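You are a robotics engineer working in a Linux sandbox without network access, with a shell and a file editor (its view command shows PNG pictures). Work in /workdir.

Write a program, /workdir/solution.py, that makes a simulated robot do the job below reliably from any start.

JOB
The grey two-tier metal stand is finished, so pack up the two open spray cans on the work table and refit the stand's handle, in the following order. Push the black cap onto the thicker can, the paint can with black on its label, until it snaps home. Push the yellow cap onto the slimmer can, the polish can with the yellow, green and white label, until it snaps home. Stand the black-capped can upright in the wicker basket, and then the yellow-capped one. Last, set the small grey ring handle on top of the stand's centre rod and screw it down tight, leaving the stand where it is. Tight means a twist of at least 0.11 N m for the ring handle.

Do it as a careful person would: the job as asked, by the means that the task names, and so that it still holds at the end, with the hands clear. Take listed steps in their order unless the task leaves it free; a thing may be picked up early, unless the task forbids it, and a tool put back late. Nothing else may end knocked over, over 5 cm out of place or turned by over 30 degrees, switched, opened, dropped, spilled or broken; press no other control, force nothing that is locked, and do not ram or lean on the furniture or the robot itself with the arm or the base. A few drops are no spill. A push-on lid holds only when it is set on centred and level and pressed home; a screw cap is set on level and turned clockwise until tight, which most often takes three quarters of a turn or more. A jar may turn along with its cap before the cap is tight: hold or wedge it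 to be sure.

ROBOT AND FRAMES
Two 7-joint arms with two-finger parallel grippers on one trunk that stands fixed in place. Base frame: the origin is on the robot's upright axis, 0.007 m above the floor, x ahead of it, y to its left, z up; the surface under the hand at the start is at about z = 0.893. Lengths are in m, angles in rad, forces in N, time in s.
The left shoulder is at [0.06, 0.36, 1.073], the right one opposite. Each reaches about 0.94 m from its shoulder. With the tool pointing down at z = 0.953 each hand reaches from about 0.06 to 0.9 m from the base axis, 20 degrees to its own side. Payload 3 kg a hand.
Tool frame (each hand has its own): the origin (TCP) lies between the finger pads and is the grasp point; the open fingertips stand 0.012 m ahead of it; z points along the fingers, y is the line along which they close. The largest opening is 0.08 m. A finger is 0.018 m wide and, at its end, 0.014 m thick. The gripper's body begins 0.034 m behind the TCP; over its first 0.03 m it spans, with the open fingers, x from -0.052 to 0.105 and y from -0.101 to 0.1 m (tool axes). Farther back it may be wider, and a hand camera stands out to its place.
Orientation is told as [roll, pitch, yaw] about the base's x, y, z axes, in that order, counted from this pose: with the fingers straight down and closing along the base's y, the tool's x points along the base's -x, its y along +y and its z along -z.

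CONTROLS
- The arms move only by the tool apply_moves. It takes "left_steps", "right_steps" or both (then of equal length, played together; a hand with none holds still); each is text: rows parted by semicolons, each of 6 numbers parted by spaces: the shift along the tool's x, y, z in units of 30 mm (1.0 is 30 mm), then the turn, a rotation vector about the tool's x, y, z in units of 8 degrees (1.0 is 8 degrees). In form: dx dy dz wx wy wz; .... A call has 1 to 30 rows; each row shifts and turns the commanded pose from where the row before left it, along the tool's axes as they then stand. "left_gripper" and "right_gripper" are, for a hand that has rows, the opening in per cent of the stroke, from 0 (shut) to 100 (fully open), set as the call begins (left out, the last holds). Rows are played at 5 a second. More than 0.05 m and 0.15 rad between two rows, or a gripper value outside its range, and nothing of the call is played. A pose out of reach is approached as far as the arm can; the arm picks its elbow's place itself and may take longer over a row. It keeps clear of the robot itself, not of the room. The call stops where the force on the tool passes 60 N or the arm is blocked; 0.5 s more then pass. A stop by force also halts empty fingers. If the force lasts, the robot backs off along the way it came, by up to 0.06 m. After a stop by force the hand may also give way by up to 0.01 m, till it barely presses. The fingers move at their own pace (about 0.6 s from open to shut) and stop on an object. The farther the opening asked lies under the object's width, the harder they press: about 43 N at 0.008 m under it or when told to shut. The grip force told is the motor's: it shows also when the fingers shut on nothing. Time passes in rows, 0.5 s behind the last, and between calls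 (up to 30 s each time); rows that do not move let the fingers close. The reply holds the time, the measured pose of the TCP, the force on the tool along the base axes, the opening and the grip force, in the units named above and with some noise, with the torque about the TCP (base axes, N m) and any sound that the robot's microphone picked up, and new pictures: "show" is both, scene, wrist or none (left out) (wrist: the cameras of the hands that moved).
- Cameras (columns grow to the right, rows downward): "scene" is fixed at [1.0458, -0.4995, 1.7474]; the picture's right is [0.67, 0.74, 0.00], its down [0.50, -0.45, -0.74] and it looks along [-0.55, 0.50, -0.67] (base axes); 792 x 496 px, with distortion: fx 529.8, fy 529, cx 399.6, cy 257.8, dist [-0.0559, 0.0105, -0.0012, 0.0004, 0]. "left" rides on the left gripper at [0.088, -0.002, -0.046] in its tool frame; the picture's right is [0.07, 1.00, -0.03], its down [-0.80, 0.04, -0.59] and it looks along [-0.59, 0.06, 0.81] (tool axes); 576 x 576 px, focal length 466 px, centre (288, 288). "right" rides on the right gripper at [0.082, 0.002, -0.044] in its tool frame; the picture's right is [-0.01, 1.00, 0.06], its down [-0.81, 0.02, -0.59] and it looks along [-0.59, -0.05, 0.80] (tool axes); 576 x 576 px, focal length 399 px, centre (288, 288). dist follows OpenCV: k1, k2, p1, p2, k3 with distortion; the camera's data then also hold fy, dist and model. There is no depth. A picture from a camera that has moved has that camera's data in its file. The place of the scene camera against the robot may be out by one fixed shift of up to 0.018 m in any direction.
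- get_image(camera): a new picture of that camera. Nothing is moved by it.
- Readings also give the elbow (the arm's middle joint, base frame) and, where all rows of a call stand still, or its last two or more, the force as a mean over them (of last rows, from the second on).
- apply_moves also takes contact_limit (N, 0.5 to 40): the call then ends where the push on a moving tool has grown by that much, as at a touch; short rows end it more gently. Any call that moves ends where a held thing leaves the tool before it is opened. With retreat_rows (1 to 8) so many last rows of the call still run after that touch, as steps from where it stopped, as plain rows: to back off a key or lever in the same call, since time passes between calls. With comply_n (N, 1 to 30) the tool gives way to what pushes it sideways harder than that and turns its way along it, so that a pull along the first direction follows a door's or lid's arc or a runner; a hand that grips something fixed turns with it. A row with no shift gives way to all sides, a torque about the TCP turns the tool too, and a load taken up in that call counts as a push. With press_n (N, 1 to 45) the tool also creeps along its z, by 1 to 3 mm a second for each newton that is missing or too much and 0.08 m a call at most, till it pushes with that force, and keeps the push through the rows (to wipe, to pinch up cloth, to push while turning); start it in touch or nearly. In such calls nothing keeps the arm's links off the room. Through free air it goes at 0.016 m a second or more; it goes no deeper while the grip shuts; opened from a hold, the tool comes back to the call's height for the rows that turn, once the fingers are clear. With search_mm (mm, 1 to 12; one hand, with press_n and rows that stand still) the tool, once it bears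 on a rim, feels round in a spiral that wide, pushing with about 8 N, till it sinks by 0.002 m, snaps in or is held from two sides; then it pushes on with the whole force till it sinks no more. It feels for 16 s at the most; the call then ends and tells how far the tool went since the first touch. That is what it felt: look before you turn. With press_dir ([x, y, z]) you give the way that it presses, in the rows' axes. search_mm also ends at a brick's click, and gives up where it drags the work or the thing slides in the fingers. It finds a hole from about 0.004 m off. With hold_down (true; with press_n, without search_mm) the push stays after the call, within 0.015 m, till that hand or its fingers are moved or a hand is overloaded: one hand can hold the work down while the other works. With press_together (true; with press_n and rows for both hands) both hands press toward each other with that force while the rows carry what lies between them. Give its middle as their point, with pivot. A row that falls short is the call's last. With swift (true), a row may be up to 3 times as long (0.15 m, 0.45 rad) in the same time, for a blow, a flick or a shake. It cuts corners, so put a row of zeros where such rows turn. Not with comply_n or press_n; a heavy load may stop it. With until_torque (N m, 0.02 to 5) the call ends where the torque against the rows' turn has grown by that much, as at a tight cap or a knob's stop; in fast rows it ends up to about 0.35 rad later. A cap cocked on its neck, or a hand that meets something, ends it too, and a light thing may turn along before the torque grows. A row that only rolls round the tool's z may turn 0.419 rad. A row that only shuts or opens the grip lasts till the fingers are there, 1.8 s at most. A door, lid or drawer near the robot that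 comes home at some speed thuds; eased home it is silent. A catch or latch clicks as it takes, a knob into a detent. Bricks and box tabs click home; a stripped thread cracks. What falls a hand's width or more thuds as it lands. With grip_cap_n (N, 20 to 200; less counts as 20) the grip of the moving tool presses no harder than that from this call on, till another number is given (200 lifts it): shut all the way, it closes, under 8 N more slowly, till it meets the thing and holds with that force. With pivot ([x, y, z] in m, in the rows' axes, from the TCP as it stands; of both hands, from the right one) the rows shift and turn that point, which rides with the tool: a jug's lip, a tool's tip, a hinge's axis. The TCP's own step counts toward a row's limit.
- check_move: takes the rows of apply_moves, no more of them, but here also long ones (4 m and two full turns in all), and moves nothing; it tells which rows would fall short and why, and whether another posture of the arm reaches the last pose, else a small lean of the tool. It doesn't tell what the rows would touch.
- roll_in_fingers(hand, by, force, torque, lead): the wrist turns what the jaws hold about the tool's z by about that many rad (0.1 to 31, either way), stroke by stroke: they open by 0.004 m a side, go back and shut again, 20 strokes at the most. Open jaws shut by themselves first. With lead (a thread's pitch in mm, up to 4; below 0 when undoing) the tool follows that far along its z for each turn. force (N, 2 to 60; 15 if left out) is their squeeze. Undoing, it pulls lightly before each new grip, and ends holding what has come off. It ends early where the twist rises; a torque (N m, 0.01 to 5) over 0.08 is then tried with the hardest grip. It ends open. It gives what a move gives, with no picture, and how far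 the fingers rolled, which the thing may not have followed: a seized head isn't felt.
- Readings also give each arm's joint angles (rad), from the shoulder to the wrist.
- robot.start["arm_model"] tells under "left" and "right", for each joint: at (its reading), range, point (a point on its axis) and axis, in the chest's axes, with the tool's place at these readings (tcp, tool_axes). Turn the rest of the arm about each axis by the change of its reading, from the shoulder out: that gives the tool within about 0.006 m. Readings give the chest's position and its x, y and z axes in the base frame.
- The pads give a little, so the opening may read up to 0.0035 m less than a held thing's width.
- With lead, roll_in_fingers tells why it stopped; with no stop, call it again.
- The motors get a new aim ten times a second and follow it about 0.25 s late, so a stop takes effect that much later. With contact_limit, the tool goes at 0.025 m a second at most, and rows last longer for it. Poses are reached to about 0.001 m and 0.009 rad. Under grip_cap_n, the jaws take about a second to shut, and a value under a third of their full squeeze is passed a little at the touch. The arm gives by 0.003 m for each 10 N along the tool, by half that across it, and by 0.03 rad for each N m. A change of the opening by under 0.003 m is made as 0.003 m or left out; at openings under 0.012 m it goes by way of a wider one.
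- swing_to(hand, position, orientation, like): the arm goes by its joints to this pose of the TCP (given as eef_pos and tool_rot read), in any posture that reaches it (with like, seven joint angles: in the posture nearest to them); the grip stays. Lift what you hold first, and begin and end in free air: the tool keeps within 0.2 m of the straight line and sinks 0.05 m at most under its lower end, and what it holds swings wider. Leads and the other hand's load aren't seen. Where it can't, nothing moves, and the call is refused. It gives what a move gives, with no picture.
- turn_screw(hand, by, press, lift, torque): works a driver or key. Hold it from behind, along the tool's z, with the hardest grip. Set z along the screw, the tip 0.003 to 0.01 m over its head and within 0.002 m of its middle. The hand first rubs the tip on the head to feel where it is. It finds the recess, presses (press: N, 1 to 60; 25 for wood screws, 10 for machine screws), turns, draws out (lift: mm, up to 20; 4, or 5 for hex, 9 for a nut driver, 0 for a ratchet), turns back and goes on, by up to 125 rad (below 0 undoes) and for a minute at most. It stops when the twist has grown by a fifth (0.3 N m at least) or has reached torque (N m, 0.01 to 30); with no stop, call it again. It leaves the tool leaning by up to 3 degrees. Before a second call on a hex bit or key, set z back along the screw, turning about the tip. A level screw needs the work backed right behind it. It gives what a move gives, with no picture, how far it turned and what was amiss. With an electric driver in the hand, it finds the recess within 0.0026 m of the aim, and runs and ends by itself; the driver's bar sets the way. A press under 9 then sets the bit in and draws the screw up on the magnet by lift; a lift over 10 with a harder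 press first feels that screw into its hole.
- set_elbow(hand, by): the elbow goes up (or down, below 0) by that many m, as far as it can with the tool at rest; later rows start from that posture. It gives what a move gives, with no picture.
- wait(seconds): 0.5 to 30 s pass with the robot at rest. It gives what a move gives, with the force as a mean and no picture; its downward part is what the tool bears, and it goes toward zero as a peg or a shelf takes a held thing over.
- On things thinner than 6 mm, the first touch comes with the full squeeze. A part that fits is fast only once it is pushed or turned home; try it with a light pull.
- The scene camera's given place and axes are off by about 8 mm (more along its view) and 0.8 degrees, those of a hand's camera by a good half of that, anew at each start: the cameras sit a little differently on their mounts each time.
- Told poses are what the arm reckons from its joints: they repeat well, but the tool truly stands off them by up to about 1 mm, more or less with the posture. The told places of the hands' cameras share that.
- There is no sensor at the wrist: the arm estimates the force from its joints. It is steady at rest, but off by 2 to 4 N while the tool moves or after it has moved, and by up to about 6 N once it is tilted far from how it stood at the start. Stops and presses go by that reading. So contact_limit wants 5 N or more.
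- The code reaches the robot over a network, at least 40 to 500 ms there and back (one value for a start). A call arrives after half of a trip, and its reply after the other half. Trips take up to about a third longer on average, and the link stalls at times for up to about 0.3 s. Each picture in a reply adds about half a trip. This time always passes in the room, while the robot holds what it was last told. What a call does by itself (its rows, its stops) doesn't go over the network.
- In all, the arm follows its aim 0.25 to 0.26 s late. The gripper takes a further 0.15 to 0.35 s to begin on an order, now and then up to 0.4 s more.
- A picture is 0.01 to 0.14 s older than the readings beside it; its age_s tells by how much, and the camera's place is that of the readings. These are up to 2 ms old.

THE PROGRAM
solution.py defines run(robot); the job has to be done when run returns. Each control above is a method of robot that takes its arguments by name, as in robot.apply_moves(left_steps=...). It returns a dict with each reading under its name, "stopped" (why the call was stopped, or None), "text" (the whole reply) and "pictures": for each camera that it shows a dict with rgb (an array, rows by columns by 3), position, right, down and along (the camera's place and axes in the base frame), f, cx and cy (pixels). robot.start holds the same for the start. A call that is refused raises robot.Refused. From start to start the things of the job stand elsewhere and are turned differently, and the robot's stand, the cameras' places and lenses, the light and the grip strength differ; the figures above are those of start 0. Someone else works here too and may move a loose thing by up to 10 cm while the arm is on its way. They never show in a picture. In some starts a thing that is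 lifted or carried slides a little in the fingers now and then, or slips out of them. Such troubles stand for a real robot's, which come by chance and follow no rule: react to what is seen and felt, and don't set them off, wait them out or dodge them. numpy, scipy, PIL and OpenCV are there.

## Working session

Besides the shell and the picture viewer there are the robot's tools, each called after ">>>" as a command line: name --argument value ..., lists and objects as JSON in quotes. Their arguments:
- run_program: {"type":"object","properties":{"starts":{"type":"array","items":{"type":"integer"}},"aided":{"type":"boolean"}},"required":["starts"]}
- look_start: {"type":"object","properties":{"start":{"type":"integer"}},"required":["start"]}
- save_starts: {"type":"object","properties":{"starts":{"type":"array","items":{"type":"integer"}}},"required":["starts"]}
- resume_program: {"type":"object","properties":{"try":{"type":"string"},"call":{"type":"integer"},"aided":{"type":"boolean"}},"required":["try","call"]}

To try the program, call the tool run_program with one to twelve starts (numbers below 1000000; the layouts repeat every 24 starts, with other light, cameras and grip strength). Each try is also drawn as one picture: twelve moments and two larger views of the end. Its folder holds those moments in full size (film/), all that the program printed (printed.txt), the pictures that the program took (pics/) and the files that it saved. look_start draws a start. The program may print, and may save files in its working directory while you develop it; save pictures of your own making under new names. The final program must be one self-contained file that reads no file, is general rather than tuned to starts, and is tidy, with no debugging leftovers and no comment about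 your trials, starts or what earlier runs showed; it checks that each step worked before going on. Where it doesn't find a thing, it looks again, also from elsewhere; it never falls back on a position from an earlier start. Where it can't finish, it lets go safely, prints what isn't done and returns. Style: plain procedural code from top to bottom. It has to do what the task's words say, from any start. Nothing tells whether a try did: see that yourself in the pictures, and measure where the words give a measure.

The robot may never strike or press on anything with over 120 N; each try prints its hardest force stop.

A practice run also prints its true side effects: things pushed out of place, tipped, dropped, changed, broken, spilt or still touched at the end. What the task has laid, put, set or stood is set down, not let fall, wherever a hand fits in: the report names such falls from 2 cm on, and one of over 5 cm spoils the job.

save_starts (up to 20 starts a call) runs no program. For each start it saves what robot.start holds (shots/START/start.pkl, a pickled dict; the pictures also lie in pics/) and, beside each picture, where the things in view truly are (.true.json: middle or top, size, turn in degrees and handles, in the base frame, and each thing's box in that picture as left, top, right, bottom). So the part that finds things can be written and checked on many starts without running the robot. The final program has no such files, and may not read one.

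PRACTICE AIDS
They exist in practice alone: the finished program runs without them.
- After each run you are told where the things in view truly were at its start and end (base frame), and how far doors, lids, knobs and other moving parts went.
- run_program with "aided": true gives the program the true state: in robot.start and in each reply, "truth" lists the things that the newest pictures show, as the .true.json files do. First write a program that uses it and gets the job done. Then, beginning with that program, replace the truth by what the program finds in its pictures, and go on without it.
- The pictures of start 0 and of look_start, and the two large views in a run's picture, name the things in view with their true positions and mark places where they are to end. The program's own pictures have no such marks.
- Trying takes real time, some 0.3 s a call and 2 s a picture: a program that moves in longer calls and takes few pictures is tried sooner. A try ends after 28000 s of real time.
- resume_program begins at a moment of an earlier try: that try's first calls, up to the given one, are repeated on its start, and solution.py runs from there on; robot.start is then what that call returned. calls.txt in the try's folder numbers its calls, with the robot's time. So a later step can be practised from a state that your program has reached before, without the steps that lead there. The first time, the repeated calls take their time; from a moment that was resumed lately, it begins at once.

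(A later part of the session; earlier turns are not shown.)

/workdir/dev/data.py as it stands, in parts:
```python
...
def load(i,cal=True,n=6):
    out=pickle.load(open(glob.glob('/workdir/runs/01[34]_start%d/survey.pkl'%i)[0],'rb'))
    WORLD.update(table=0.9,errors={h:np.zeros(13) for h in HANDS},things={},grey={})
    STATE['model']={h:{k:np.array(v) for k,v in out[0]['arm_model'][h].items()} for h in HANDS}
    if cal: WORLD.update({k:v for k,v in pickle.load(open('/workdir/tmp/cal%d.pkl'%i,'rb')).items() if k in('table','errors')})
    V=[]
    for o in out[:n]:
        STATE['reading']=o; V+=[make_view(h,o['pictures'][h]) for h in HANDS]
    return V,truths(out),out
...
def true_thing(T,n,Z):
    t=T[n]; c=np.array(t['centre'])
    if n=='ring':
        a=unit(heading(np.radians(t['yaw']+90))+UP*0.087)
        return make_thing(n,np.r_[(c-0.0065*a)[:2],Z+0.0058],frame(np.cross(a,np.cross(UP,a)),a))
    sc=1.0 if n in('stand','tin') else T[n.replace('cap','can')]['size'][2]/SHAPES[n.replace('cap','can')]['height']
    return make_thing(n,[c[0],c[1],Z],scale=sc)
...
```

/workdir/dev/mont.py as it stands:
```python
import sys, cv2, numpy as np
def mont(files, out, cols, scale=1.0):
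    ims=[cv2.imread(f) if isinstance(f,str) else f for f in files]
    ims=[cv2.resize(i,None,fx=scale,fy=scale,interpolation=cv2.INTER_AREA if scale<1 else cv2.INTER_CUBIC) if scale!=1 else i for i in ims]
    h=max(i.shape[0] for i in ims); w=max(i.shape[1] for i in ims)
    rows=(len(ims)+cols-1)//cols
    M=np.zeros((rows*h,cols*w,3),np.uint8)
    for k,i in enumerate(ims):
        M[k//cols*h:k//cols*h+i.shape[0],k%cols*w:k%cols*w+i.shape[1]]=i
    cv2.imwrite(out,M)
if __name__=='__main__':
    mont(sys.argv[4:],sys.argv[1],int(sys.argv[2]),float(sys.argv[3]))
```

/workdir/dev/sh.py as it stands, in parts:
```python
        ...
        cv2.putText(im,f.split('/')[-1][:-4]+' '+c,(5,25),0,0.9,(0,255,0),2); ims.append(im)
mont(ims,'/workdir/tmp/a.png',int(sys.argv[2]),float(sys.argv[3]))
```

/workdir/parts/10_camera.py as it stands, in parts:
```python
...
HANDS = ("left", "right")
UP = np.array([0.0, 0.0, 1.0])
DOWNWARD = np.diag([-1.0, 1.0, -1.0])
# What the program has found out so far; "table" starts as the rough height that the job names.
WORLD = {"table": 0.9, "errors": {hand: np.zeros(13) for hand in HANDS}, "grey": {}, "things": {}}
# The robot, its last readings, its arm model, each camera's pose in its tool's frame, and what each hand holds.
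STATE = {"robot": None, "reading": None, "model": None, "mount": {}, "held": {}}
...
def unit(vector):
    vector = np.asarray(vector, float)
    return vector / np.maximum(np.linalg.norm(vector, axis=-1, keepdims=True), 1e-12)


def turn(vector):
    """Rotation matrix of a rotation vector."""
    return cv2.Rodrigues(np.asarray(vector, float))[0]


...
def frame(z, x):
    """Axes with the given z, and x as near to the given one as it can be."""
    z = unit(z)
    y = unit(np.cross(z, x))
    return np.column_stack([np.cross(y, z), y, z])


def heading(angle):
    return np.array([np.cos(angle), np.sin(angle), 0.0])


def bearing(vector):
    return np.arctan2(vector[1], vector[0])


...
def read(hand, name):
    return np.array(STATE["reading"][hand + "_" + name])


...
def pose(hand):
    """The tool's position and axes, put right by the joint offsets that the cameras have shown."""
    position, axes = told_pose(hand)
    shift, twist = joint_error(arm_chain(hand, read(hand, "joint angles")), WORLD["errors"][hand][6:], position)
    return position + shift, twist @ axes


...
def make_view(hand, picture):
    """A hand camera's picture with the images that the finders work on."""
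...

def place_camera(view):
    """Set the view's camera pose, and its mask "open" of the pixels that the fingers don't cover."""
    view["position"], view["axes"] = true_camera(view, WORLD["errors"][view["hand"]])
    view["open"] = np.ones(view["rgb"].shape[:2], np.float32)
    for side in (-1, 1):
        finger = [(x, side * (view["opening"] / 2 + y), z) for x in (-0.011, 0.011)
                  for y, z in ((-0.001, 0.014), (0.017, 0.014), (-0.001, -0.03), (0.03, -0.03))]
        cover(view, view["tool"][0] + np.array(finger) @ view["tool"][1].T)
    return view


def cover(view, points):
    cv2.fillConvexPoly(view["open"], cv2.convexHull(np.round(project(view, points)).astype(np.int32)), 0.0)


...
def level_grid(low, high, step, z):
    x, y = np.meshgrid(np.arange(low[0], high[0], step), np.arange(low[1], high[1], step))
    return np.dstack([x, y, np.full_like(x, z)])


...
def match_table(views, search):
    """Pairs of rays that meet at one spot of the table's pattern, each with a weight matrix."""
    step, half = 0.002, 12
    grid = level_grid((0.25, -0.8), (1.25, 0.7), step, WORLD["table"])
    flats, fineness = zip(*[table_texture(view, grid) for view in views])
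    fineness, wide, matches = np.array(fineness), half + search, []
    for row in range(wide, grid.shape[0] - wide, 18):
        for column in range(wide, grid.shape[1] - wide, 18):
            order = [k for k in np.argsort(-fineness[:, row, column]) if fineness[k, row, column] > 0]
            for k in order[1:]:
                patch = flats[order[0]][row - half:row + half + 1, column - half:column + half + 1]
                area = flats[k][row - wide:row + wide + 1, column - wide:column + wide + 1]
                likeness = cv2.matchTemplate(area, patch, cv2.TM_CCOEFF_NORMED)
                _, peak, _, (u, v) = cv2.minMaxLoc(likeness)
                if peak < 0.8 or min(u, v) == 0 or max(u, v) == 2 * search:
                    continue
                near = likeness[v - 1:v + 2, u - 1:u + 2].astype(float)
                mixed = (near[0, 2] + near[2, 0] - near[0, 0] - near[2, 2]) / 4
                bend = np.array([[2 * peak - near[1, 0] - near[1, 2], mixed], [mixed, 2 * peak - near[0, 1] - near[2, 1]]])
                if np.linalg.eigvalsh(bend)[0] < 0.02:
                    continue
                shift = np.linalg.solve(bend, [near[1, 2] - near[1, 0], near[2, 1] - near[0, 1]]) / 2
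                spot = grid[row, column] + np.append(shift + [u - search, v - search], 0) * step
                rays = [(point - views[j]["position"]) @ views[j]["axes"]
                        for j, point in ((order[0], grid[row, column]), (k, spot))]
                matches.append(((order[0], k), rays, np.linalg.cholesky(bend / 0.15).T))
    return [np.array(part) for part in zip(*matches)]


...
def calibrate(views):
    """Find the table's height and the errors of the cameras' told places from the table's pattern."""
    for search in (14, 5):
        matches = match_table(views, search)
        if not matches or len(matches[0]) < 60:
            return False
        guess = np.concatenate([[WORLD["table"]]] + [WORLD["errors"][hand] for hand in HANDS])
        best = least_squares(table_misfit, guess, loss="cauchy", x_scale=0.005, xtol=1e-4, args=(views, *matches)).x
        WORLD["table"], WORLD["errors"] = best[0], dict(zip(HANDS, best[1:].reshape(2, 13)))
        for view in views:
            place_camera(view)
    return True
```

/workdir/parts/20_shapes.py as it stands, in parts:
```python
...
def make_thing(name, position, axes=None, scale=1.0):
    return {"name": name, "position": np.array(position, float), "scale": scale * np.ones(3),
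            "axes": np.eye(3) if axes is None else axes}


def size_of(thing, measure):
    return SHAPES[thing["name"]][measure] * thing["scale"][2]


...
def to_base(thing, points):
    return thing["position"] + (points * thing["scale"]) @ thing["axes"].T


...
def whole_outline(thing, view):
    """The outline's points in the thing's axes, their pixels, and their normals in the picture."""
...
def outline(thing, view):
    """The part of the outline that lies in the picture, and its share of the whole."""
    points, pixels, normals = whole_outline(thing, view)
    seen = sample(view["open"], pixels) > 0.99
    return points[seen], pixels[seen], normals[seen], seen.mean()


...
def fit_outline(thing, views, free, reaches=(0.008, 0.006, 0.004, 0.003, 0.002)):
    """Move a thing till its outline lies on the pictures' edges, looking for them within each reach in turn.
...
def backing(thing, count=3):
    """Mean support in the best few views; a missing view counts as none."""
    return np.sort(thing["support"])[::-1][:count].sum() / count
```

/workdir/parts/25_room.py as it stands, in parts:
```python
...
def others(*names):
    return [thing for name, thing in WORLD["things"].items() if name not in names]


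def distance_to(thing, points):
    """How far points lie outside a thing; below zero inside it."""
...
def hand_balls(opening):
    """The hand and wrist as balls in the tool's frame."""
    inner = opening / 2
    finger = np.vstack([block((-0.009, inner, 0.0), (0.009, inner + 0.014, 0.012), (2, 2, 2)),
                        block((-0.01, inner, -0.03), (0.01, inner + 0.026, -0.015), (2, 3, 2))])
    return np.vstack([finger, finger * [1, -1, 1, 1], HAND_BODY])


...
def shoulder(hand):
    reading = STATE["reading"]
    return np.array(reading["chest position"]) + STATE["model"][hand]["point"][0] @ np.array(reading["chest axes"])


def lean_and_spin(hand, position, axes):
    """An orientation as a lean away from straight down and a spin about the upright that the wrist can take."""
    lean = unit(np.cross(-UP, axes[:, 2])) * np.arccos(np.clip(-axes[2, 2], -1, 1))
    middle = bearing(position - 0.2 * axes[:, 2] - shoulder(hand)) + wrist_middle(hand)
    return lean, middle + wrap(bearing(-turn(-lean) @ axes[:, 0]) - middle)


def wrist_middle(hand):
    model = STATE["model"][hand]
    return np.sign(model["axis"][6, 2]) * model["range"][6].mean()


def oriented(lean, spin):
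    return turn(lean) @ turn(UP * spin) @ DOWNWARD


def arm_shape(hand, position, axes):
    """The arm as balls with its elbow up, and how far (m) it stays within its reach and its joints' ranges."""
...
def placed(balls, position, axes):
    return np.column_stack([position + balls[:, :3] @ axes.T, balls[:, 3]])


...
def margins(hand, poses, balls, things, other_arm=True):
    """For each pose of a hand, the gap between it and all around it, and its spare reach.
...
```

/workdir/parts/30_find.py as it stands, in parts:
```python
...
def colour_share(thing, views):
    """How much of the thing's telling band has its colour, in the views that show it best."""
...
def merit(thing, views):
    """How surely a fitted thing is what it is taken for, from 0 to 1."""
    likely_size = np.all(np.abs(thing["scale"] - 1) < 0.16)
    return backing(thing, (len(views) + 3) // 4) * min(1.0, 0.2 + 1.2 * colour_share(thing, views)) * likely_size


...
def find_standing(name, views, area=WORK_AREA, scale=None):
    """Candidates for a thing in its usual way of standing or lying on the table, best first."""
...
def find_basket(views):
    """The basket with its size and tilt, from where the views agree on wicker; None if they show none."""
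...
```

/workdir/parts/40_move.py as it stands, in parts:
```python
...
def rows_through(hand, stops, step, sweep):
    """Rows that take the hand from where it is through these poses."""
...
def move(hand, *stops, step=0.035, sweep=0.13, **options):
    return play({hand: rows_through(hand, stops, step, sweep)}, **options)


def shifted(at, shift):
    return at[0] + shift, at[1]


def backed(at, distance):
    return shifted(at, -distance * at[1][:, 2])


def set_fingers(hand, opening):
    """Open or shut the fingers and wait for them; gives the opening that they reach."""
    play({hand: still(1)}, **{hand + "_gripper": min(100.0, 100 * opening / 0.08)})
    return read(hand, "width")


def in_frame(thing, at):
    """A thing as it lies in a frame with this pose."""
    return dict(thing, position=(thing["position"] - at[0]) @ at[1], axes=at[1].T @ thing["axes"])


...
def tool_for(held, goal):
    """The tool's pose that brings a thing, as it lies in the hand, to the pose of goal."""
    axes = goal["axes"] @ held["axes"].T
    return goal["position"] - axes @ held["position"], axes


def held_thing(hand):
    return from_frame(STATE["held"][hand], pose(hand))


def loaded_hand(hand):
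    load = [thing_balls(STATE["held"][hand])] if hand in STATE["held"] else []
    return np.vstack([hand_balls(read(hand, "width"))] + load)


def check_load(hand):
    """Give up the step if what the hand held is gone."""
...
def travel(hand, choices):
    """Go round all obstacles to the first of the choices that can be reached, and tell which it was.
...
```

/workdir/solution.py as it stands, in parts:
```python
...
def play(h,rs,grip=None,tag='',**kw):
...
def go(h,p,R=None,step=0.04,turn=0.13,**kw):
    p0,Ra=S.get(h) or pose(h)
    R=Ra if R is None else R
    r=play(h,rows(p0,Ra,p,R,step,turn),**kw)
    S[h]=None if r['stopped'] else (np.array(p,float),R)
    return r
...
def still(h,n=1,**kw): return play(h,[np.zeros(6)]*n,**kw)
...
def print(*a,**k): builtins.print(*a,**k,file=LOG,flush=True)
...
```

```bash
cd /workdir && python3 - <<'E'
s=open('parts/10_camera.py').read()
s=s.replace('''WORLD = {"table": 0.9, "errors": {hand: np.zeros(13) for hand in HANDS}, "grey": {}, "things": {}}''','''WORLD = {"table": 0.9, "bare": None, "errors": {hand: np.zeros(13) for hand in HANDS}, "grey": {},
         "things": {}, "lost": {}}''')
s=s.replace('''"""Pairs of rays that meet at one spot of the table's pattern, each with a weight matrix."""''','''"""Pairs of views and of rays that meet at one spot of the table's pattern, with weights and the spots."""''')
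s=s.replace("np.linalg.cholesky(bend / 0.15).T))","np.linalg.cholesky(bend / 0.15).T, spot))")
s=s.replace("args=(views, *matches)).x","\n                             args=(views, *matches[:3])).x").replace("xtol=1e-4, \n","xtol=1e-4,\n")
s=s.replace('''            place_camera(view)
    return True''','''            place_camera(view)
    WORLD["bare"] = matches[3]
    return True''')
open('parts/10_camera.py','w').write(s)
s=open('dev/data.py').read()
s=s.replace("things={},grey={})","things={},grey={},lost={})")
open('dev/data.py','w').write(s)
E
cat > parts/50_look.py <<'E'
# ---------------------------------------------------------------- looking

# Poses high above the table from which the two cameras see all of it: x, y, height, lean ahead, spin.
SURVEY = {"left": [(0.36, 0.4, 0.52, -0.1, 0.0), (0.5, 0.44, 0.52, 0.0, -1.2), (0.66, 0.32, 0.49, 0.7, -3.0),
                   (0.6, 0.12, 0.48, 0.3, -0.8), (0.42, 0.05, 0.48, 0.0, 0.9)],
          "right": [(0.4, -0.1, 0.48, 0.0, 0.7), (0.6, -0.55, 0.5, 0.35, 1.5), (0.64, -0.36, 0.48, 0.75, 2.9),
                    (0.4, -0.52, 0.52, -0.1, 0.0), (0.46, -0.26, 0.5, -0.15, -0.8)]}


def high_pose(x, y, height, lean, spin):
    return np.array([x, y, WORLD["table"] + height]), oriented([0, -lean, 0], spin)


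def park(hand):
    rest = high_pose(0.34, 1.15 * shoulder(hand)[1], 0.5, 0.0, 0.0)
    if np.linalg.norm(pose(hand)[0] - rest[0]) > 0.02:
        travel(hand, [[rest]])


def look(*hands):
    """Views from these hands as they stand, at rest."""
    pictures = play({hand: still(1) for hand in hands}, show="wrist")["pictures"]
    return [make_view(hand, pictures[hand]) for hand in hands]


def past_load(view):
    """The view without the pixels that the thing in its own hand covers."""
    view = dict(view, open=view["open"].copy())
    if view["hand"] in STATE["held"]:
        load = held_thing(view["hand"])
        points = whole_outline(load, view)[0]
        cover(view, to_base(load, points + 0.002 * unit(points - points.mean(axis=0))))
    return view


def effort(hand, at):
    """How awkward a pose is for the arm, and how far it has to turn for it."""
    lean, spin = lean_and_spin(hand, *at)
    outward = heading(bearing(at[0] - shoulder(hand)))
    ahead, aside = np.cross(UP, lean) @ outward, lean @ outward
    twist = abs(spin - bearing(outward) - wrist_middle(hand))
    return (max(0.5 * ahead, -1.2 * ahead) + abs(aside) + 0.03 * twist ** 2
            + 0.05 * abs(spin - lean_and_spin(hand, *pose(hand))[1]))


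def look_from(hand, target, eyes):
    """A view of target from the handiest of these places for the camera."""
    poses = [tool_for(STATE["mount"][hand], {"position": eye, "axes": frame(target - eye, heading(roll))})
             for eye in eyes for roll in np.arange(0.1, 6.3, np.pi / 6)]
    gaps, spares = margins(hand, poses, loaded_hand(hand), others())
    poses = [at for at, gap, spare in zip(poses, gaps, spares) if gap > 0.028 and spare > 0]
    poses.sort(key=lambda at: effort(hand, at) + np.linalg.norm(at[0] - pose(hand)[0]))
    travel(hand, [[at] for at in poses])
    return past_load(look(hand)[0])


def survey():
    """Views of the whole table from both hands."""
    views = []
    for stops in zip(SURVEY["left"], SURVEY["right"]):
        rows = {hand: rows_through(hand, [high_pose(*stop)], 0.04, 0.14) + still(1) for hand, stop in zip(HANDS, stops)}
        reply = play(rows, show="wrist")
        if reply["stopped"]:
            raise RuntimeError("the look round the table was stopped: %s" % reply["stopped"])
        views += [make_view(hand, reply["pictures"][hand]) for hand in HANDS]
    return views


def remember(thing):
    WORLD["things"][thing["name"]] = thing
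    WORLD["lost"].pop(thing["name"], None)
    return thing


def lose(name):
    WORLD["lost"][name] = WORLD["things"].pop(name)


def first_look():
    """Measure the table and the cameras, and find the things of the job and the paint tin."""
    views = [make_view(hand, STATE["reading"]["pictures"][hand]) for hand in HANDS] + survey()
    if not calibrate(views):
        raise RuntimeError("the table's height could not be measured")
    for view in views[-2:]:
        STATE["mount"][view["hand"]] = in_frame({key: view[key] for key in ("position", "axes")}, pose(view["hand"]))
    basket = find_basket(views)
    if basket:
        remember(basket)
    for name in ("stand", "tin", "yellow can", "black can", "yellow cap", "black cap", "ring"):
        can = WORLD["things"].get(name.replace("cap", "can"))
        found = find_standing(name, views, scale=can["scale"] if can else 1.0 if name == "stand" else None)
        if found and found[0]["merit"] > 0.55:
            remember(found[0])


def refit(thing, views):
    """The thing fitted anew near its known pose, or None if the views don't show it there."""
    if thing["name"] == "ring":
        fitted = fit_outline(thing, views, SLIDE + SPIN, (0.003, 0.002, 0.002, 0.0015))
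    else:
        fitted = fit_outline(thing, views, SLIDE, (0.005, 0.004, 0.003, 0.002))
    fitted["merit"] = merit(fitted, views)
    return fitted if fitted["merit"] > 0.4 else None


def known(name):
    if name not in WORLD["things"]:
        raise RuntimeError("the %s was not found" % name)
    return WORLD["things"][name]


def measure_basket():
    """Look down into the basket from over its corners, which shows how it leans."""
    basket = known("basket")
    middle, views = to_base(basket, UP * 0.12), []
    for corner in ((1, 1), (1, -1), (-1, -1), (-1, 1)):
        offset = basket["axes"] @ np.append(np.multiply(corner, 0.1), 0)
        inward = heading(bearing(shoulder("right") - middle))
        eyes = [middle + offset + UP * height + inward * nearer for height in (0.34, 0.4) for nearer in (0.03, 0.08)]
        views.append(look_from("right", middle, eyes))
    basket = find_basket(views)
    if not basket:
        raise RuntimeError("the basket was not found")
    return remember(basket)


E
cat > parts/60_handle.py <<'E'
# ---------------------------------------------------------------- taking and setting down

def axis_grip(thing, tilt):
    """The tool's pose in the frame of a can or cap, leaning by tilt from its axis and as deep as the palm allows."""
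    axes, top = oriented([0, -tilt, 0], 0.0), size_of(thing, "height")
    alone = dict(thing, position=np.zeros(3), axes=np.eye(3))
    deepest, shallowest = np.multiply((0.05, 0.031) if "cap" not in thing["name"] else (0.029, 0.012), thing["scale"][2])
    places = [(deepest - depth + 4 * back, UP * (top - depth) - back * axes[:, 2])
              for depth in np.arange(deepest, shallowest, -0.001) for back in (0.0, 0.002, 0.004, 0.006)]
    for _, position in sorted(places, key=lambda place: place[0]):
        if distance_to(alone, placed(PALM, position, axes)[:, :3]).min() > 0.0025:
            break
    return position, axes


def spun(thing, count=24):
    """A round thing in the poses that look the same."""
    return [dict(thing, axes=thing["axes"] @ turn(UP * 2 * np.pi * k / count)) for k in range(count)]


def ways_to_hold(hand, held, places, opening, things):
    """Costs and poses, cheapest first, in which the open hand fits round a thing at any of these places."""
    poses = [tool_for(held, place) for place in places]
    poses = [at for at in poses if at[1][2, 2] < 0.05 and arm_shape(hand, *at)[1] > 0]
    if not poses:
        return []
    near = [at for pose_ in poses for at in (pose_, backed(pose_, 0.04), backed(pose_, 0.08), shifted(pose_, UP * 0.02))]
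    gaps, spares = (np.reshape(part, (-1, 4)).min(axis=1) for part in margins(hand, near, hand_balls(opening), things, False))
    ways = [(effort(hand, at) + 60 * max(0.025 - gap, 0) + 15 * max(0.03 - spare, 0), at)
            for at, gap, spare in zip(poses, gaps, spares) if gap > 0.005 and spare > 0]
    return sorted(ways, key=lambda way: way[0])


def free_spots(thing, count=3):
    """A few places on the bare table with room round them, within easy reach of the right hand."""
    spots = level_grid((0.42, -0.4), (0.8, 0.2), 0.02, WORLD["table"]).reshape(-1, 3)
    spots = spots[np.linalg.norm(spots[:, None] - WORLD["bare"], axis=2).min(axis=1) < 0.04]
    room = np.min([distance_to(other, spots + UP * height) + 0.05 * (size_of(other, "height") < 0.07)
                   for other in others(thing["name"]) for height in (0.0, 0.08, 0.13)], axis=0)
    stretch = np.abs(np.linalg.norm((spots - shoulder("right"))[:, :2], axis=1) - 0.57)
    worth = np.minimum(room, 0.16) - np.maximum(stretch - 0.09, 0) - 0.1 * np.linalg.norm(spots - thing["position"], axis=1)
    chosen = []
    for k in np.argsort(-worth):
        if room[k] > 0.06 and all(np.linalg.norm(spots[k] - spot) > 0.07 for spot in chosen):
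            chosen.append(spots[k])
    return chosen[:count]


def grip_plans(thing, goals, hands, tilts, besides=()):
    """Ways to take a can or cap so that it can be brought to one of the goals, cheapest first."""
    plans = []
    for tilt in np.radians(tilts):
        held = in_frame(dict(thing, position=np.zeros(3), axes=np.eye(3)), axis_grip(thing, tilt))
        for hand in hands:
            picks = ways_to_hold(hand, held, spun(thing), 0.08, others(thing["name"]))
            for rank, goal in enumerate(goals if picks else []):
                puts = ways_to_hold(hand, held, spun(goal), 0.08, others(thing["name"], *besides))
                if puts:
                    plans += [{"cost": cost + puts[0][0] + 0.2 * rank, "hand": hand, "pose": at, "goal": goal,
                               "opening": 0.08, "width": 2 * size_of(thing, "radius")} for cost, at in picks[:3]]
                    break
    return sorted(plans, key=lambda plan: plan["cost"])


def let_go(hand, opening=0.08, distance=0.08):
    """Open the hand and draw it back; what it held is taken to stay where it is."""
    if hand in STATE["held"]:
        remember(held_thing(hand))
        del STATE["held"][hand]
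    set_fingers(hand, opening)
    move(hand, backed(pose(hand), distance), step=0.015)


def take(name, plans):
    """Take a thing by the first plan that can be reached, after a last look at it; gives that plan."""
    hand = plans[0]["hand"]
    plans = [plan for plan in plans if plan["hand"] == hand]
    park(HANDS[hand == "left"])
    if read(hand, "width") < 0.075:
        set_fingers(hand, 0.08)
    plan = plans[travel(hand, [[backed(plan["pose"], 0.085), plan["pose"]] for plan in plans])]
    expected = known(name)
    thing = refit(expected, look(hand))
    if not thing:
        lose(name)
        raise RuntimeError("the %s is not where it was" % name)
    remember(thing)
    at = tool_for(in_frame(expected, plan["pose"]), thing)
    go(hand, backed(at, 0.07), step=0.01, **{hand + "_gripper": 100 * plan["opening"] / 0.08})
    go(hand, at, step=0.01, contact_limit=12)
    width = set_fingers(hand, 0.0)
    if not -0.01 < width - plan["width"] < 0.004 or width < 0.003:
        let_go(hand, plan["opening"])
        lose(name)
        raise RuntimeError("the fingers did not close on the %s as they should" % name)
    held = in_frame(WORLD["things"].pop(name), at)
    STATE["held"][hand] = dict(held, width=width)
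    return plan


def touch_down(hand, at, beyond=0.006):
    """Lower the load gently to a pose and a little beyond; tells how far above that pose it met something."""
    for _ in range(3):
        stopped = move(hand, shifted(at, -UP * beyond), step=0.002, contact_limit=6)["stopped"]
        check_load(hand)
        if not stopped or pose(hand)[0][2] < at[0][2] + 0.004 or read(hand, "contact_force")[2] > 5:
            break
    return pose(hand)[0][2] - at[0][2] if stopped else None


def set_down(hand, places, opening=0.08, beyond=0.006):
    """Carry the load to the handiest of these poses, lower it till it stands, and let go."""
    ways = [at for _, at in ways_to_hold(hand, STATE["held"][hand], places, opening, others())]
    at = ways[travel(hand, [[shifted(at, UP * (0.008 + beyond)), at] for at in ways])]
    if touch_down(hand, at, beyond) is None:
        raise RuntimeError("the %s found nothing to stand on" % STATE["held"][hand]["name"])
    let_go(hand, opening)


def lift(hand, height=0.014):
    go(hand, shifted(pose(hand), UP * height), step=0.005)


def bring_near(name):
    """Stand a can or cap upright on a free spot near the right hand."""
    thing = known(name)
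    goals = [dict(thing, position=spot, axes=np.eye(3)) for spot in free_spots(thing)]
    plans = grip_plans(thing, goals, HANDS, (-75, -60, -45, -30, 30, 45, 60, 75))
    if not plans:
        raise RuntimeError("no hand can get at the %s" % name)
    plan = take(name, plans)
    lift(plan["hand"])
    set_down(plan["hand"], spun(plan["goal"]))
    check_standing(plan["hand"], plan["goal"])


def check_standing(hand, goal):
    thing = refit(goal, look(hand))
    if not thing:
        lose(goal["name"])
        raise RuntimeError("the %s does not stand where it was set" % goal["name"])
    remember(thing)


E
cat > parts/70_cans.py <<'E'
# ---------------------------------------------------------------- the cans

def seated_cap(colour):
    """The cap as it sits on its can."""
    can = known(colour + " can")
    rise = (SHAPES[colour + " capped can"]["height"] - SHAPES[colour + " cap"]["height"]) * can["scale"][2]
    return make_thing(colour + " cap", can["position"] + UP * rise, scale=can["scale"])


def capping_plans(colour):
    over = seated_cap(colour)
    over["position"] += UP * 0.03
    return grip_plans(known(colour + " cap"), [over], ("right",), (0, 15, 30), (colour + " can",))


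def press(hand, force, rows, **options):
    return play({hand: rows}, press_n=force, press_dir=(-UP @ pose(hand)[1]).tolist(), **options)


def cap_can(colour):
    can, cap, hand = colour + " can", colour + " cap", "right"
    if not capping_plans(colour):
        bring_near(can)
    plans = capping_plans(colour)
    if not plans:
        bring_near(cap)
        plans = capping_plans(colour)
    take(cap, plans)
    lift(hand)
    ways = [at for _, at in ways_to_hold(hand, STATE["held"][hand], spun(seated_cap(colour)), 0.08, others(can))]
    at = ways[travel(hand, [[shifted(at, UP * 0.05), at] for at in ways])]
    before = known(can)
    seen = refit(before, [past_load(look(hand)[0])])
    if not seen:
        lose(can)
        raise RuntimeError("the %s is not where it was" % can)
    at = shifted(at, remember(seen)["position"] - before["position"])
    go(hand, shifted(at, UP * 0.035), step=0.01)
    go(hand, shifted(at, UP * 0.012), step=0.01, contact_limit=8)
    touch_down(hand, at)
    snapped = "snap" in press(hand, 45, still(12))["text"]
    press(hand, 1, still(10))
    del STATE["held"][hand]
    let_go(hand)
    if not snapped:
        raise RuntimeError("the %s did not snap home" % cap)
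    remember(dict(WORLD["things"].pop(can), name=colour + " capped can"))
    check_standing(hand, known(colour + " capped can"))


def basket_places(can, basket):
    """Where a can may stand on the basket's floor."""
    downhill = -1.0 if basket["axes"][2, 0] > 0 else 1.0
    spots = [to_base(basket, np.array([downhill * along, 0, 0.008])) for along in (0.075, -0.03, -0.075, 0.03)]
    spots = [spot for spot in spots if all(np.linalg.norm((spot - other["position"])[:2]) > 0.09
                                           for other in others("basket", can["name"]))]
    return [dict(can, position=spot, axes=basket["axes"]) for spot in spots]


def pack_can(colour):
    name, hand = colour + " capped can", "right"
    basket = measure_basket()
    can = known(name)
    plan = take(name, grip_plans(can, basket_places(can, basket), (hand,), (0, 15, 30)))
    lift(hand)
    set_down(hand, spun(plan["goal"]), beyond=0.015)
    check_standing(hand, known(name))


E
cat > parts/90_job.py <<'E'
# ---------------------------------------------------------------- the job

def run(robot):
    STATE.update(robot=robot, reading=robot.start)
    STATE["model"] = {hand: {key: np.array(value) for key, value in robot.start["arm_model"][hand].items()}
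                      for hand in HANDS}
    first_look()
    for colour in ("black", "yellow"):
        cap_can(colour)
    for colour in ("black", "yellow"):
        pack_can(colour)
    park("right")
E
cat > dev/trace.py <<'E'


# ================= dev tracing (not part of the final program)
import pickle as _pk, time as _tm, traceback as _tb, sys as _sys, re as _re
_LOG=open('log.txt','w'); _N={'call':0,'pic':0,'truth':{}}
np.set_printoptions(precision=4,suppress=True,linewidth=220)
def _log(*a): print(*a,file=_LOG,flush=True)
def _f(v,k=1000): return '['+' '.join('%.0f'%(x*k) for x in np.ravel(v))+']'
def _g(v,k=1000): return '['+' '.join('%.1f'%(x*k) for x in np.ravel(v))+']'
def _truths(r):
    T={}
    for t in r.get('truth',[]) or []:
        n=t['name']
        if n=='lid': n='black cap' if t['size'][2]/t['size'][0]<0.85 else 'yellow cap'
        if 'top' in t: n='floor'
        T[{'spray can':'black can','furniture polish can':'yellow can','two-tier stand':'stand','wicker basket':'basket','ring handle':'ring','white paint lid':'tin'}.get(n,n)]=t
    return T
def _who():
    f=_sys._getframe(2); names=[]
    while f and f.f_code.co_name!='run':
        if f.f_code.co_name not in('play','move','act','w','<listcomp>'): names.append(f.f_code.co_name)
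        f=f.f_back
    return '<'.join(names[:3])
_act=act
def act(control,**a):
    r=_act(control,**a); _N['call']+=1
    hs=[h for h in HANDS if h+'_steps' in a or a.get('hand')==h] or list(STATE['held']) or ['right']
    extra=[l[:150] for l in r['text'].split('\n') if not l.startswith(('left_','right_','chest','t:')) and 'joints allow' not in l]
    if r.get('pictures'):
        _N['truth'].update(_truths(r)); _N['pic']+=1
        _pk.dump({'reading':r,'world':WORLD,'state':{k:v for k,v in STATE.items() if k not in('robot','reading')}},open('p%03d.pkl'%_N['call'],'wb'))
    for h in hs[-1:] if len(hs)>1 else hs:
        _log('%3d t%.0f %s %s'%(_N['call'],r['t'],_who(),h[0]),_f(r[h+'_eef_pos']),_f(r[h+'_tool_rot'],57.3),'F',_f(r[h+'_contact_force'],1),'Tz%.2f w%.1f'%(r[h+'_wrist_torque'][2],1000*r[h+'_width']),'q',_f(r[h+'_joint angles'],10),*extra)
    return r
def _err(th):
    n=th['name'].replace('capped ',''); t=_N['truth'].get(n)
    if not t: return ''
    if n=='basket': return 'err'+_g(to_base(th,UP*0.008)-_N['truth']['floor']['top'])+' tilt %.1f/%s'%(np.degrees(np.arccos(th['axes'][2,2])),t['tilt'])
    c=to_base(th,np.array([0.0065,0,0]) if n=='ring' else UP*SHAPES[n]['height']/2)
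    return 'err'+_g(c-t['centre'])+' tilt %.1f/%s'%(np.degrees(np.arccos(np.clip(-th['axes'][2,0] if n=='ring' else th['axes'][2,2],-1,1))),t['tilt'])
def _desc(th): return 'None' if not th else '%s %s m%.2f s%.3f %s'%(th['name'],_f(th['position']),th.get('merit',-1),th['scale'][2],_err(th))
def _wrap(name,after):
    if name not in globals(): return
    f=globals()[name]
    def w(*a,**k):
        t=_tm.process_time(); r=f(*a,**k); s=after(r,*a); t=_tm.process_time()-t
        if s or t>3: _log('      %s:'%name,s,'(%.1fs)'%t if t>1 else '')
        return r
    globals()[name]=w
_wrap('remember',lambda r,*a:_desc(r))
_wrap('merit',lambda r,th,views:'%s %.2f colour %.2f'%(th['name'],r,colour_share(th,views)) if r<0.55 and _sys._getframe(2).f_code.co_name=='refit' else '')
_wrap('in_reach',lambda r,*a:'' if r else 'NO')
_wrap('route',lambda r,*a:'' if r else 'NO')
_wrap('grip_plans',lambda r,th,*a:'%s n%d '%(th['name'],len(r))+(' '.join('%s c%.1f t%.0f'%(p['hand'][0],p['cost'],np.degrees(np.arccos(-p['pose'][1][2,2]-1e-12))*-np.sign(p['pose'][1][2,0])) for p in r[:2])))
_run=run
def run(robot):
    _N['truth'].update(_truths(robot.start))
    try: _run(robot)
    except Exception: _log(_tb.format_exc()); print(_tb.format_exc()[-150:])
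    _log('cpu %.0f'%_tm.process_time())
E
cat > dev/mk.sh <<'E'
#!/bin/bash
cd /workdir; cat parts/*.py dev/trace.py "$@" > solution.py; python3 -m py_compile solution.py
E
chmod +x dev/mk.sh; dev/mk.sh
cd dev && cat > t_plan.py <<'E'
from data import *
import data
def world(i):
    f='/workdir/tmp/world%d.pkl'%i
    if not os.path.exists(f):
        V,T,out=load(i,cal=False); STATE['reading']=out[0]
        def sv():
            STATE['reading']=out[5]; return V[2:]
        data.survey=sv; first_look()
        pickle.dump((WORLD,{k:v for k,v in STATE.items()},T),open(f,'wb'))
    w,s,T=pickle.load(open(f,'rb')); WORLD.update(w); STATE.update(s); return T
def d(p): return '%s c%.1f t%.0f'%(p['hand'][0],p['cost'],np.degrees(np.arccos(-p['pose'][1][2,2]-1e-12))*-np.sign(p['pose'][1][2,0]))
if __name__=='__main__':
  for i in eval(sys.argv[1]):
    T=world(i); s='%2d '%i; t=time.time()
    s+=' '.join('%.2f/%.1f'%(th['merit'],np.linalg.norm(th['position'][:2]-true_thing(T,n,0)['position'][:2])*1e3) for n,th in WORLD['things'].items() if n not in('tin','basket'))
    for c in('black','yellow'):
        p=capping_plans(c)
        if p: s+=' | cap '+d(p[0])
        else:
            th=known(c+' can'); goals=[dict(th,position=sp) for sp in free_spots(th)]
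            p=grip_plans(th,goals,HANDS,(-75,-60,-45,-30,30,45,60,75)); s+=' | STAGE '+(d(p[0])+str(p[0]['goal']['position'][:2]) if p else 'NONE')
    s+=' rod %.3f'%arm_shape('left',to_base(known('stand'),UP*0.367),DOWNWARD)[1]
    print(s,'%.1fs'%(time.time()-t),flush=True)
E
export OMP_NUM_THREADS=1; (python3 t_plan.py 'STARTS[:12]' > ../tmp/o1.txt 2>&1 &  python3 t_plan.py 'STARTS[12:]' > ../tmp/o2.txt 2>&1; wait); cat ../tmp/o[12].txt
```

```text
 0 0.81/0.2 0.79/1.5 0.71/1.0 0.95/0.9 0.86/0.7 0.88/0.1 | STAGE r c0.9 t30[0.42 0.1 ] | cap r c1.9 t30 rod 0.137 0.7s
 1 0.78/0.5 0.82/0.5 0.78/1.2 0.96/1.0 0.93/1.1 0.88/1.2 | STAGE l c2.0 t-45[0.5  0.06] | cap r c2.0 t30 rod 0.175 0.4s
 2 0.78/0.3 0.79/1.0 0.81/0.2 0.92/0.8 0.94/1.2 0.84/0.9 | cap r c1.6 t30 | STAGE r c1.2 t45[ 0.7  -0.18] rod 0.067 0.5s
 3 0.83/0.8 0.83/1.2 0.79/0.3 0.99/0.3 0.95/0.3 0.88/1.0 | STAGE r c1.7 t45[ 0.64 -0.12] | cap r c1.5 t30 rod 0.100 0.4s
 4 0.81/1.2 0.73/0.5 0.73/0.4 0.87/0.2 0.90/0.3 0.85/0.2 | cap r c2.2 t30 | STAGE l c0.9 t30[0.48 0.  ] rod 0.017 0.7s
 5 0.85/1.0 0.80/1.0 0.75/1.4 0.94/1.2 0.92/1.1 0.85/0.7 | cap r c0.5 t15 | STAGE l c0.9 t30[ 0.7 -0.2] rod 0.184 0.7s
 6 0.85/0.6 0.77/0.8 0.75/0.2 0.92/0.9 0.89/0.8 0.85/0.4 | STAGE r c1.1 t45[ 0.66 -0.06] | cap r c1.3 t30 rod 0.178 0.7s
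 7 0.80/1.1 0.76/0.3 0.76/1.2 0.97/0.9 0.81/1.2 0.90/1.3 | STAGE r c0.8 t30[ 0.6  -0.06] | cap r c0.7 t15 rod 0.118 0.6s
 8 0.79/1.8 0.78/1.9 0.83/1.2 0.92/1.4 0.94/1.0 0.89/1.4 | cap r c0.5 t15 | STAGE r c1.2 t45[0.44 0.04] rod 0.131 0.8s
 9 0.81/0.2 0.80/0.7 0.82/0.3 0.97/1.2 0.88/0.4 0.90/0.1 | cap r c0.5 t15 | STAGE r c1.9 t45[0.42 0.02] rod 0.199 0.7s
10 0.78/0.8 0.74/1.0 0.71/1.0 0.81/0.1 0.93/0.5 0.89/0.0 | STAGE r c2.2 t-45[ 0.46 -0.06] | STAGE NONE rod 0.023 0.5s
11 0.77/1.7 0.74/0.8 0.71/0.9 1.00/0.4 0.88/0.5 0.91/1.1 | cap r c0.4 t15 | STAGE l c2.3 t60[0.48 0.04] rod 0.064 0.4s
36 0.80/0.8 0.85/0.2 0.80/1.6 1.00/0.7 0.91/0.8 0.90/0.3 | cap r c1.7 t30 | cap r c0.5 t15 rod 0.037 0.2s
37 0.83/0.1 0.79/0.5 0.79/0.9 0.97/0.7 0.89/0.9 0.91/0.9 | STAGE r c2.1 t60[ 0.68 -0.18] | cap r c1.0 t15 rod 0.086 0.5s
38 0.85/0.3 0.82/0.4 0.80/0.7 0.97/0.8 0.94/0.6 0.91/0.1 | STAGE r c2.1 t60[ 0.7  -0.24] | cap r c1.6 t30 rod 0.074 0.4s
39 0.84/0.4 0.74/2.2 0.79/1.5 0.97/2.1 0.91/2.1 0.72/0.8 | cap r c0.5 t-0 | STAGE l c0.8 t30[ 0.42 -0.04] rod 0.162 0.8s
40 0.87/0.7 0.75/0.9 0.75/0.1 0.91/0.3 0.96/0.5 0.85/1.1 | cap r c1.0 t15 | cap r c1.9 t30 rod 0.084 0.2s
41 0.83/0.9 0.75/0.3 0.76/1.0 0.93/0.7 0.87/0.4 0.90/0.8 | cap r c1.3 t15 | STAGE NONE rod 0.162 0.4s
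42 0.81/0.3 0.79/0.5 0.78/0.2 0.95/0.1 0.89/0.2 0.84/0.2 | cap r c0.2 t-0 | STAGE r c0.9 t45[ 0.7 -0.2] rod 0.116 0.7s
43 0.78/0.2 0.86/0.3 0.78/1.2 0.95/0.6 0.92/1.2 0.90/0.7 | cap r c2.1 t30 | cap r c0.2 t-0 rod 0.193 0.3s
44 0.86/0.8 0.84/0.9 0.76/1.0 0.95/0.8 0.90/0.1 0.91/0.7 | cap r c1.6 t30 | cap r c0.2 t-0 rod 0.122 0.3s
45 0.80/0.2 0.81/0.6 0.77/1.0 0.96/0.7 0.93/0.4 0.91/0.4 | cap r c2.1 t30 | cap r c0.5 t15 rod 0.112 0.2s
46 0.83/0.3 0.83/0.4 0.72/0.2 0.92/0.7 0.91/1.1 0.90/0.2 | cap r c0.2 t-0 | cap r c0.5 t15 rod 0.094 0.3s
47 0.78/0.7 0.81/0.6 0.79/0.1 0.96/0.7 0.91/0.9 0.90/0.2 | cap r c1.2 t30 | cap r c0.6 t15 rod 0.129 0.3s
```

>>> run_program --starts '[46,0]' --aided true

```text
start 46: the program ran to its end; ended at 73 s after 17 calls; force stops 0; side effects: spray paint/cap is still touched; picture: runs/015_start46/film.png
truly, at the start (base frame, m): spray can middle [0.7, -0.18, 0.989], turned -88.0 degrees; furniture polish can middle [0.742, -0.078, 1.005], turned 2.0 degrees; wicker basket top [0.559, -0.38, 0.914], turned 176.0 degrees; two-tier stand middle [0.613, 0.339, 1.056], turned 3.0 degrees
truly, at the end (base frame, m): spray can middle [0.7, -0.18, 0.989], turned -88.0 degrees; furniture polish can middle [0.742, -0.078, 1.005], turned 2.0 degrees; wicker basket top [0.559, -0.38, 0.914], turned 176.0 degrees; two-tier stand middle [0.613, 0.339, 1.056], turned 3.0 degrees; lid middle [0.7, -0.18, 1.118], turned -148.0 degrees; lid middle [0.587, -0.007, 0.933], turned 42.0 degrees; wicker basket middle [0.559, -0.38, 0.971], turned 176.0 degrees; white paint lid middle [0.848, 0.103, 1.003], turned -177.0 degrees; white paint tin middle [0.848, 0.103, 0.953], turned -177.0 degrees; ring handle middle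 [0.497, 0.133, 0.912], turned 48.0 degrees
 File "solution.py", line 1163, in cap_can
    raise RuntimeError("the %s is not where it was" % can)
RuntimeError: the black can is not where it was

start 0: the program ran to its end; ended at 59 s after 10 calls; force stops 0; side effects: none; picture: runs/015_start0/film.png
truly, at the start (base frame, m): spray can middle [0.857, -0.113, 0.984], turned 69.0 degrees; furniture polish can middle [0.667, 0.19, 0.997], turned -24.0 degrees; wicker basket top [0.588, -0.272, 0.9], turned -177.0 degrees; two-tier stand middle [0.562, 0.425, 1.043], turned 105.0 degrees
truly, at the end (base frame, m): spray can middle [0.857, -0.113, 0.984], turned 69.0 degrees; furniture polish can middle [0.667, 0.19, 0.997], turned -24.0 degrees; wicker basket top [0.588, -0.272, 0.9], turned -177.0 degrees; two-tier stand middle [0.562, 0.425, 1.043], turned 105.0 degrees; wicker basket middle [0.588, -0.272, 0.953], turned -177.0 degrees; lid middle [0.527, -0.03, 0.919], turned 55.0 degrees; lid middle [0.548, 0.064, 0.92], turned 38.0 degrees; wooden plaque middle [1.133, -0.169, 0.902], turned 58.0 degrees; white paint lid middle [0.815, 0.262, 0.989], turned -163.0 degrees; white paint tin middle [0.815, 0.262, 0.94], turned -163.0 degrees; zip bag middle [1.054, 0.17, 0.896], its own corners [[1.157, 0.102, 0.902], [1.112, 0.28, 0.901], [0.95, 0.238, 0.9], [0.996, 0.06, 0.901]], 100% lying open

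  File "solution.py", line 1069, in take
    raise RuntimeError("the %s is not where it was" % name)
RuntimeError: the black can is not where it was
```

```bash
cd /workdir && grep -v '^  File\|^    [a-z]' runs/015_start46/log.txt | tail -n +6; grep -v '^  File\|^    [a-z]' runs/015_start0/log.txt | tail -9
cat > dev/pv.py <<'E'
# usage: pv.py rundir cols scale call[:hand] ...   draws the pictures of those calls with the outlines of the known things
from data import *
def restore(d,n):
    p=pickle.load(open('%s/p%03d.pkl'%(d,n),'rb')); WORLD.update(p['world']); STATE.update(p['state'],reading=p['reading'])
    return {h:make_view(h,q) for h,q in p['reading']['pictures'].items() if h in HANDS}
def rundir(s): return sorted(glob.glob('/workdir/runs/*%s'%s))[-1]
def over(v,things,tag=''):
    im=np.ascontiguousarray(v['rgb'][...,::-1]); im=np.clip(im*min(2.5,110/im.mean()),0,255).astype(np.uint8)
    cv2.drawContours(im,cv2.findContours((v['open']<0.5).astype(np.uint8),cv2.RETR_LIST,cv2.CHAIN_APPROX_NONE)[0],-1,(0,255,0),1)
    for th in things:
        for q in outline(th,v)[1]: cv2.circle(im,tuple(q.round().astype(int).tolist()),2,(0,0,255),-1)
    im=np.ascontiguousarray(im[::-1,::-1]); cv2.putText(im,tag,(5,565),0,0.9,(0,255,0),2); return im
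if __name__=='__main__':
    ims=[]; d=rundir(sys.argv[1])
    for a in sys.argv[4:]:
        if 'start' in a: d=rundir(a); continue
        n,_,hh=a.partition(':')
        for h,v in restore(d,int(n)).items():
            if h.startswith(hh): ims.append(over(v,list(WORLD['things'].values())+[held_thing(k) for k in STATE['held']],a+h[0]))
    mont(ims,'/workdir/tmp/a.png',int(sys.argv[2]),float(sys.argv[3]))
E
cd dev; python3 pv.py 015_start46 3 0.8 9 17 015_start0 10; ls ../runs/015_start46/*.pkl
```

```text
      remember: basket [558 -380 906] m1.00 s1.021 err[-0.7 -0.3 0.4] tilt 0.3/0 
      remember: stand [613 339 905] m0.84 s1.000 err[0.4 0.0 -0.6] tilt 0.0/0 
      remember: tin [848 103 905] m0.85 s1.005  
      remember: yellow can [743 -78 905] m0.79 s0.999 err[0.6 -0.1 -0.7] tilt 0.0/0 
      remember: black can [700 -180 905] m0.73 s0.930 err[0.3 0.3 -0.4] tilt 0.0/0 
      remember: yellow cap [587 -8 905] m0.90 s0.999  
      remember: black cap [518 -144 905] m0.85 s0.930  
      remember: ring [502 129 911] m0.89 s1.000  
      grip_plans: black cap n9 r c0.2 t-0 r c0.3 t-0 
      grip_plans: black cap n9 r c0.2 t-0 r c0.3 t-0 
  6 t54 go<travel<park l [340 414 1404] [-1 0 -0] F [1 -2 1] Tz-0.12 w79.9 q [9 -8 -5 17 -4 21 4]
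  7 t58 go<travel<take r [516 -143 1013] [-0 0 -60] F [0 1 1] Tz-0.12 w79.9 q [-1 -1 5 23 0 9 15]
  8 t58 look<take<cap_can r [516 -143 1013] [-0 0 -60] F [0 1 1] Tz-0.09 w79.9 q [-1 -1 5 23 0 9 15]
      remember: black cap [518 -144 905] m0.97 s0.930 err[1.0 0.1 -0.5] tilt 0.0/0 
  9 t59 go<take<cap_can r [517 -144 997] [0 0 -60] F [0 -0 1] Tz-0.12 w79.9 q [-1 -0 5 23 0 9 15]
 10 t63 go<take<cap_can r [519 -144 927] [0 0 -60] F [0 0 1] Tz-0.12 w79.9 q [-0 1 5 24 -1 7 15]
 11 t64 set_fingers<take<cap_can r [519 -144 928] [0 0 -60] F [0 0 1] Tz-0.12 w60.9 q [-0 1 5 24 -1 7 15]
 12 t66 go<lift<cap_can r [518 -144 941] [0 0 -60] F [1 -0 -1] Tz0.03 w60.9 q [-0 1 5 24 -1 7 15]
 13 t72 go<travel<cap_can r [700 -180 1115] [0 0 15] F [0 0 1] Tz-0.12 w60.9 q [-2 4 6 15 -2 13 1]
 14 t72 look<cap_can r [700 -180 1115] [0 0 15] F [0 -0 1] Tz-0.12 w60.9 q [-2 4 6 15 -2 13 1]
      merit: black can 0.26 colour 0.07 
Traceback (most recent call last):
RuntimeError: the black can is not where it was

cpu 36
  8 t59 look<take<bring_near r [816 -112 1118] [0 -30 0] F [-1 -1 -0] Tz0.04 w80.1 q [2 5 2 14 -4 8 5]
      merit: black can 0.17 colour 0.00 
Traceback (most recent call last):
RuntimeError: the black can is not where it was

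cpu 35
../runs/015_start46/p001.pkl
../runs/015_start46/p002.pkl
../runs/015_start46/p003.pkl
../runs/015_start46/p004.pkl
../runs/015_start46/p005.pkl
../runs/015_start46/p008.pkl
../runs/015_start46/p014.pklTraceback (most recent call last):
  File "/workdir/dev/pv.py", line 18, in <module>
    for h,v in restore(d,int(n)).items():
               ~~~~~~~^^^^^^^^^^
  File "/workdir/dev/pv.py", line 4, in restore
    p=pickle.load(open('%s/p%03d.pkl'%(d,n),'rb')); WORLD.update(p['world']); STATE.update(p['state'],reading=p['reading'])
                  ~~~~^^^^^^^^^^^^^^^^^^^^^^^^^^^
FileNotFoundError: [Errno 2] No such file or directory: '/workdir/runs/015_start46/p009.pkl'
```

View /workdir/tmp/a.png

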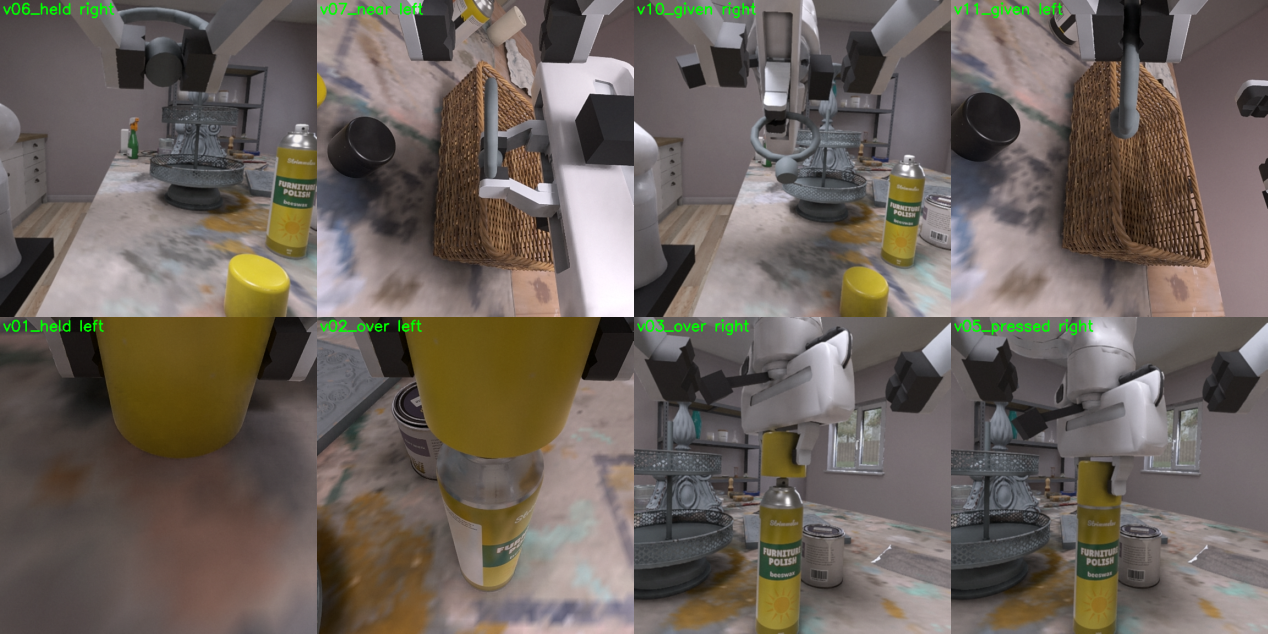

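```bash
cd /workdir && python3 - <<'E'
s=open('parts/50_look.py').read()
s=s.replace('fitted["merit"] = merit(fitted, views)','fitted["merit"] = backing(fitted, 1)')
open('parts/50_look.py','w').write(s)
s=open('dev/trace.py').read()
s=s.replace("except Exception: _log(_tb.format_exc()); print(_tb.format_exc()[-150:])","except RuntimeError as e: _log('ERROR',e); print(e)\n    except Exception: _log(_tb.format_exc()[-900:]); print(_tb.format_exc()[-150:])")
s=s.replace("_wrap('merit',lambda r,th,views:'%s %.2f colour %.2f'%(th['name'],r,colour_share(th,views)) if r<0.55","_wrap('backing',lambda r,th,*a:'%s %.2f'%(th['name'],r) if r<0.5")
open('dev/trace.py','w').write(s)
E
dev/mk.sh; cd dev; python3 pv.py 015_start46 3 0.8 8 14 015_start0 8
```

```text
(no output)
```

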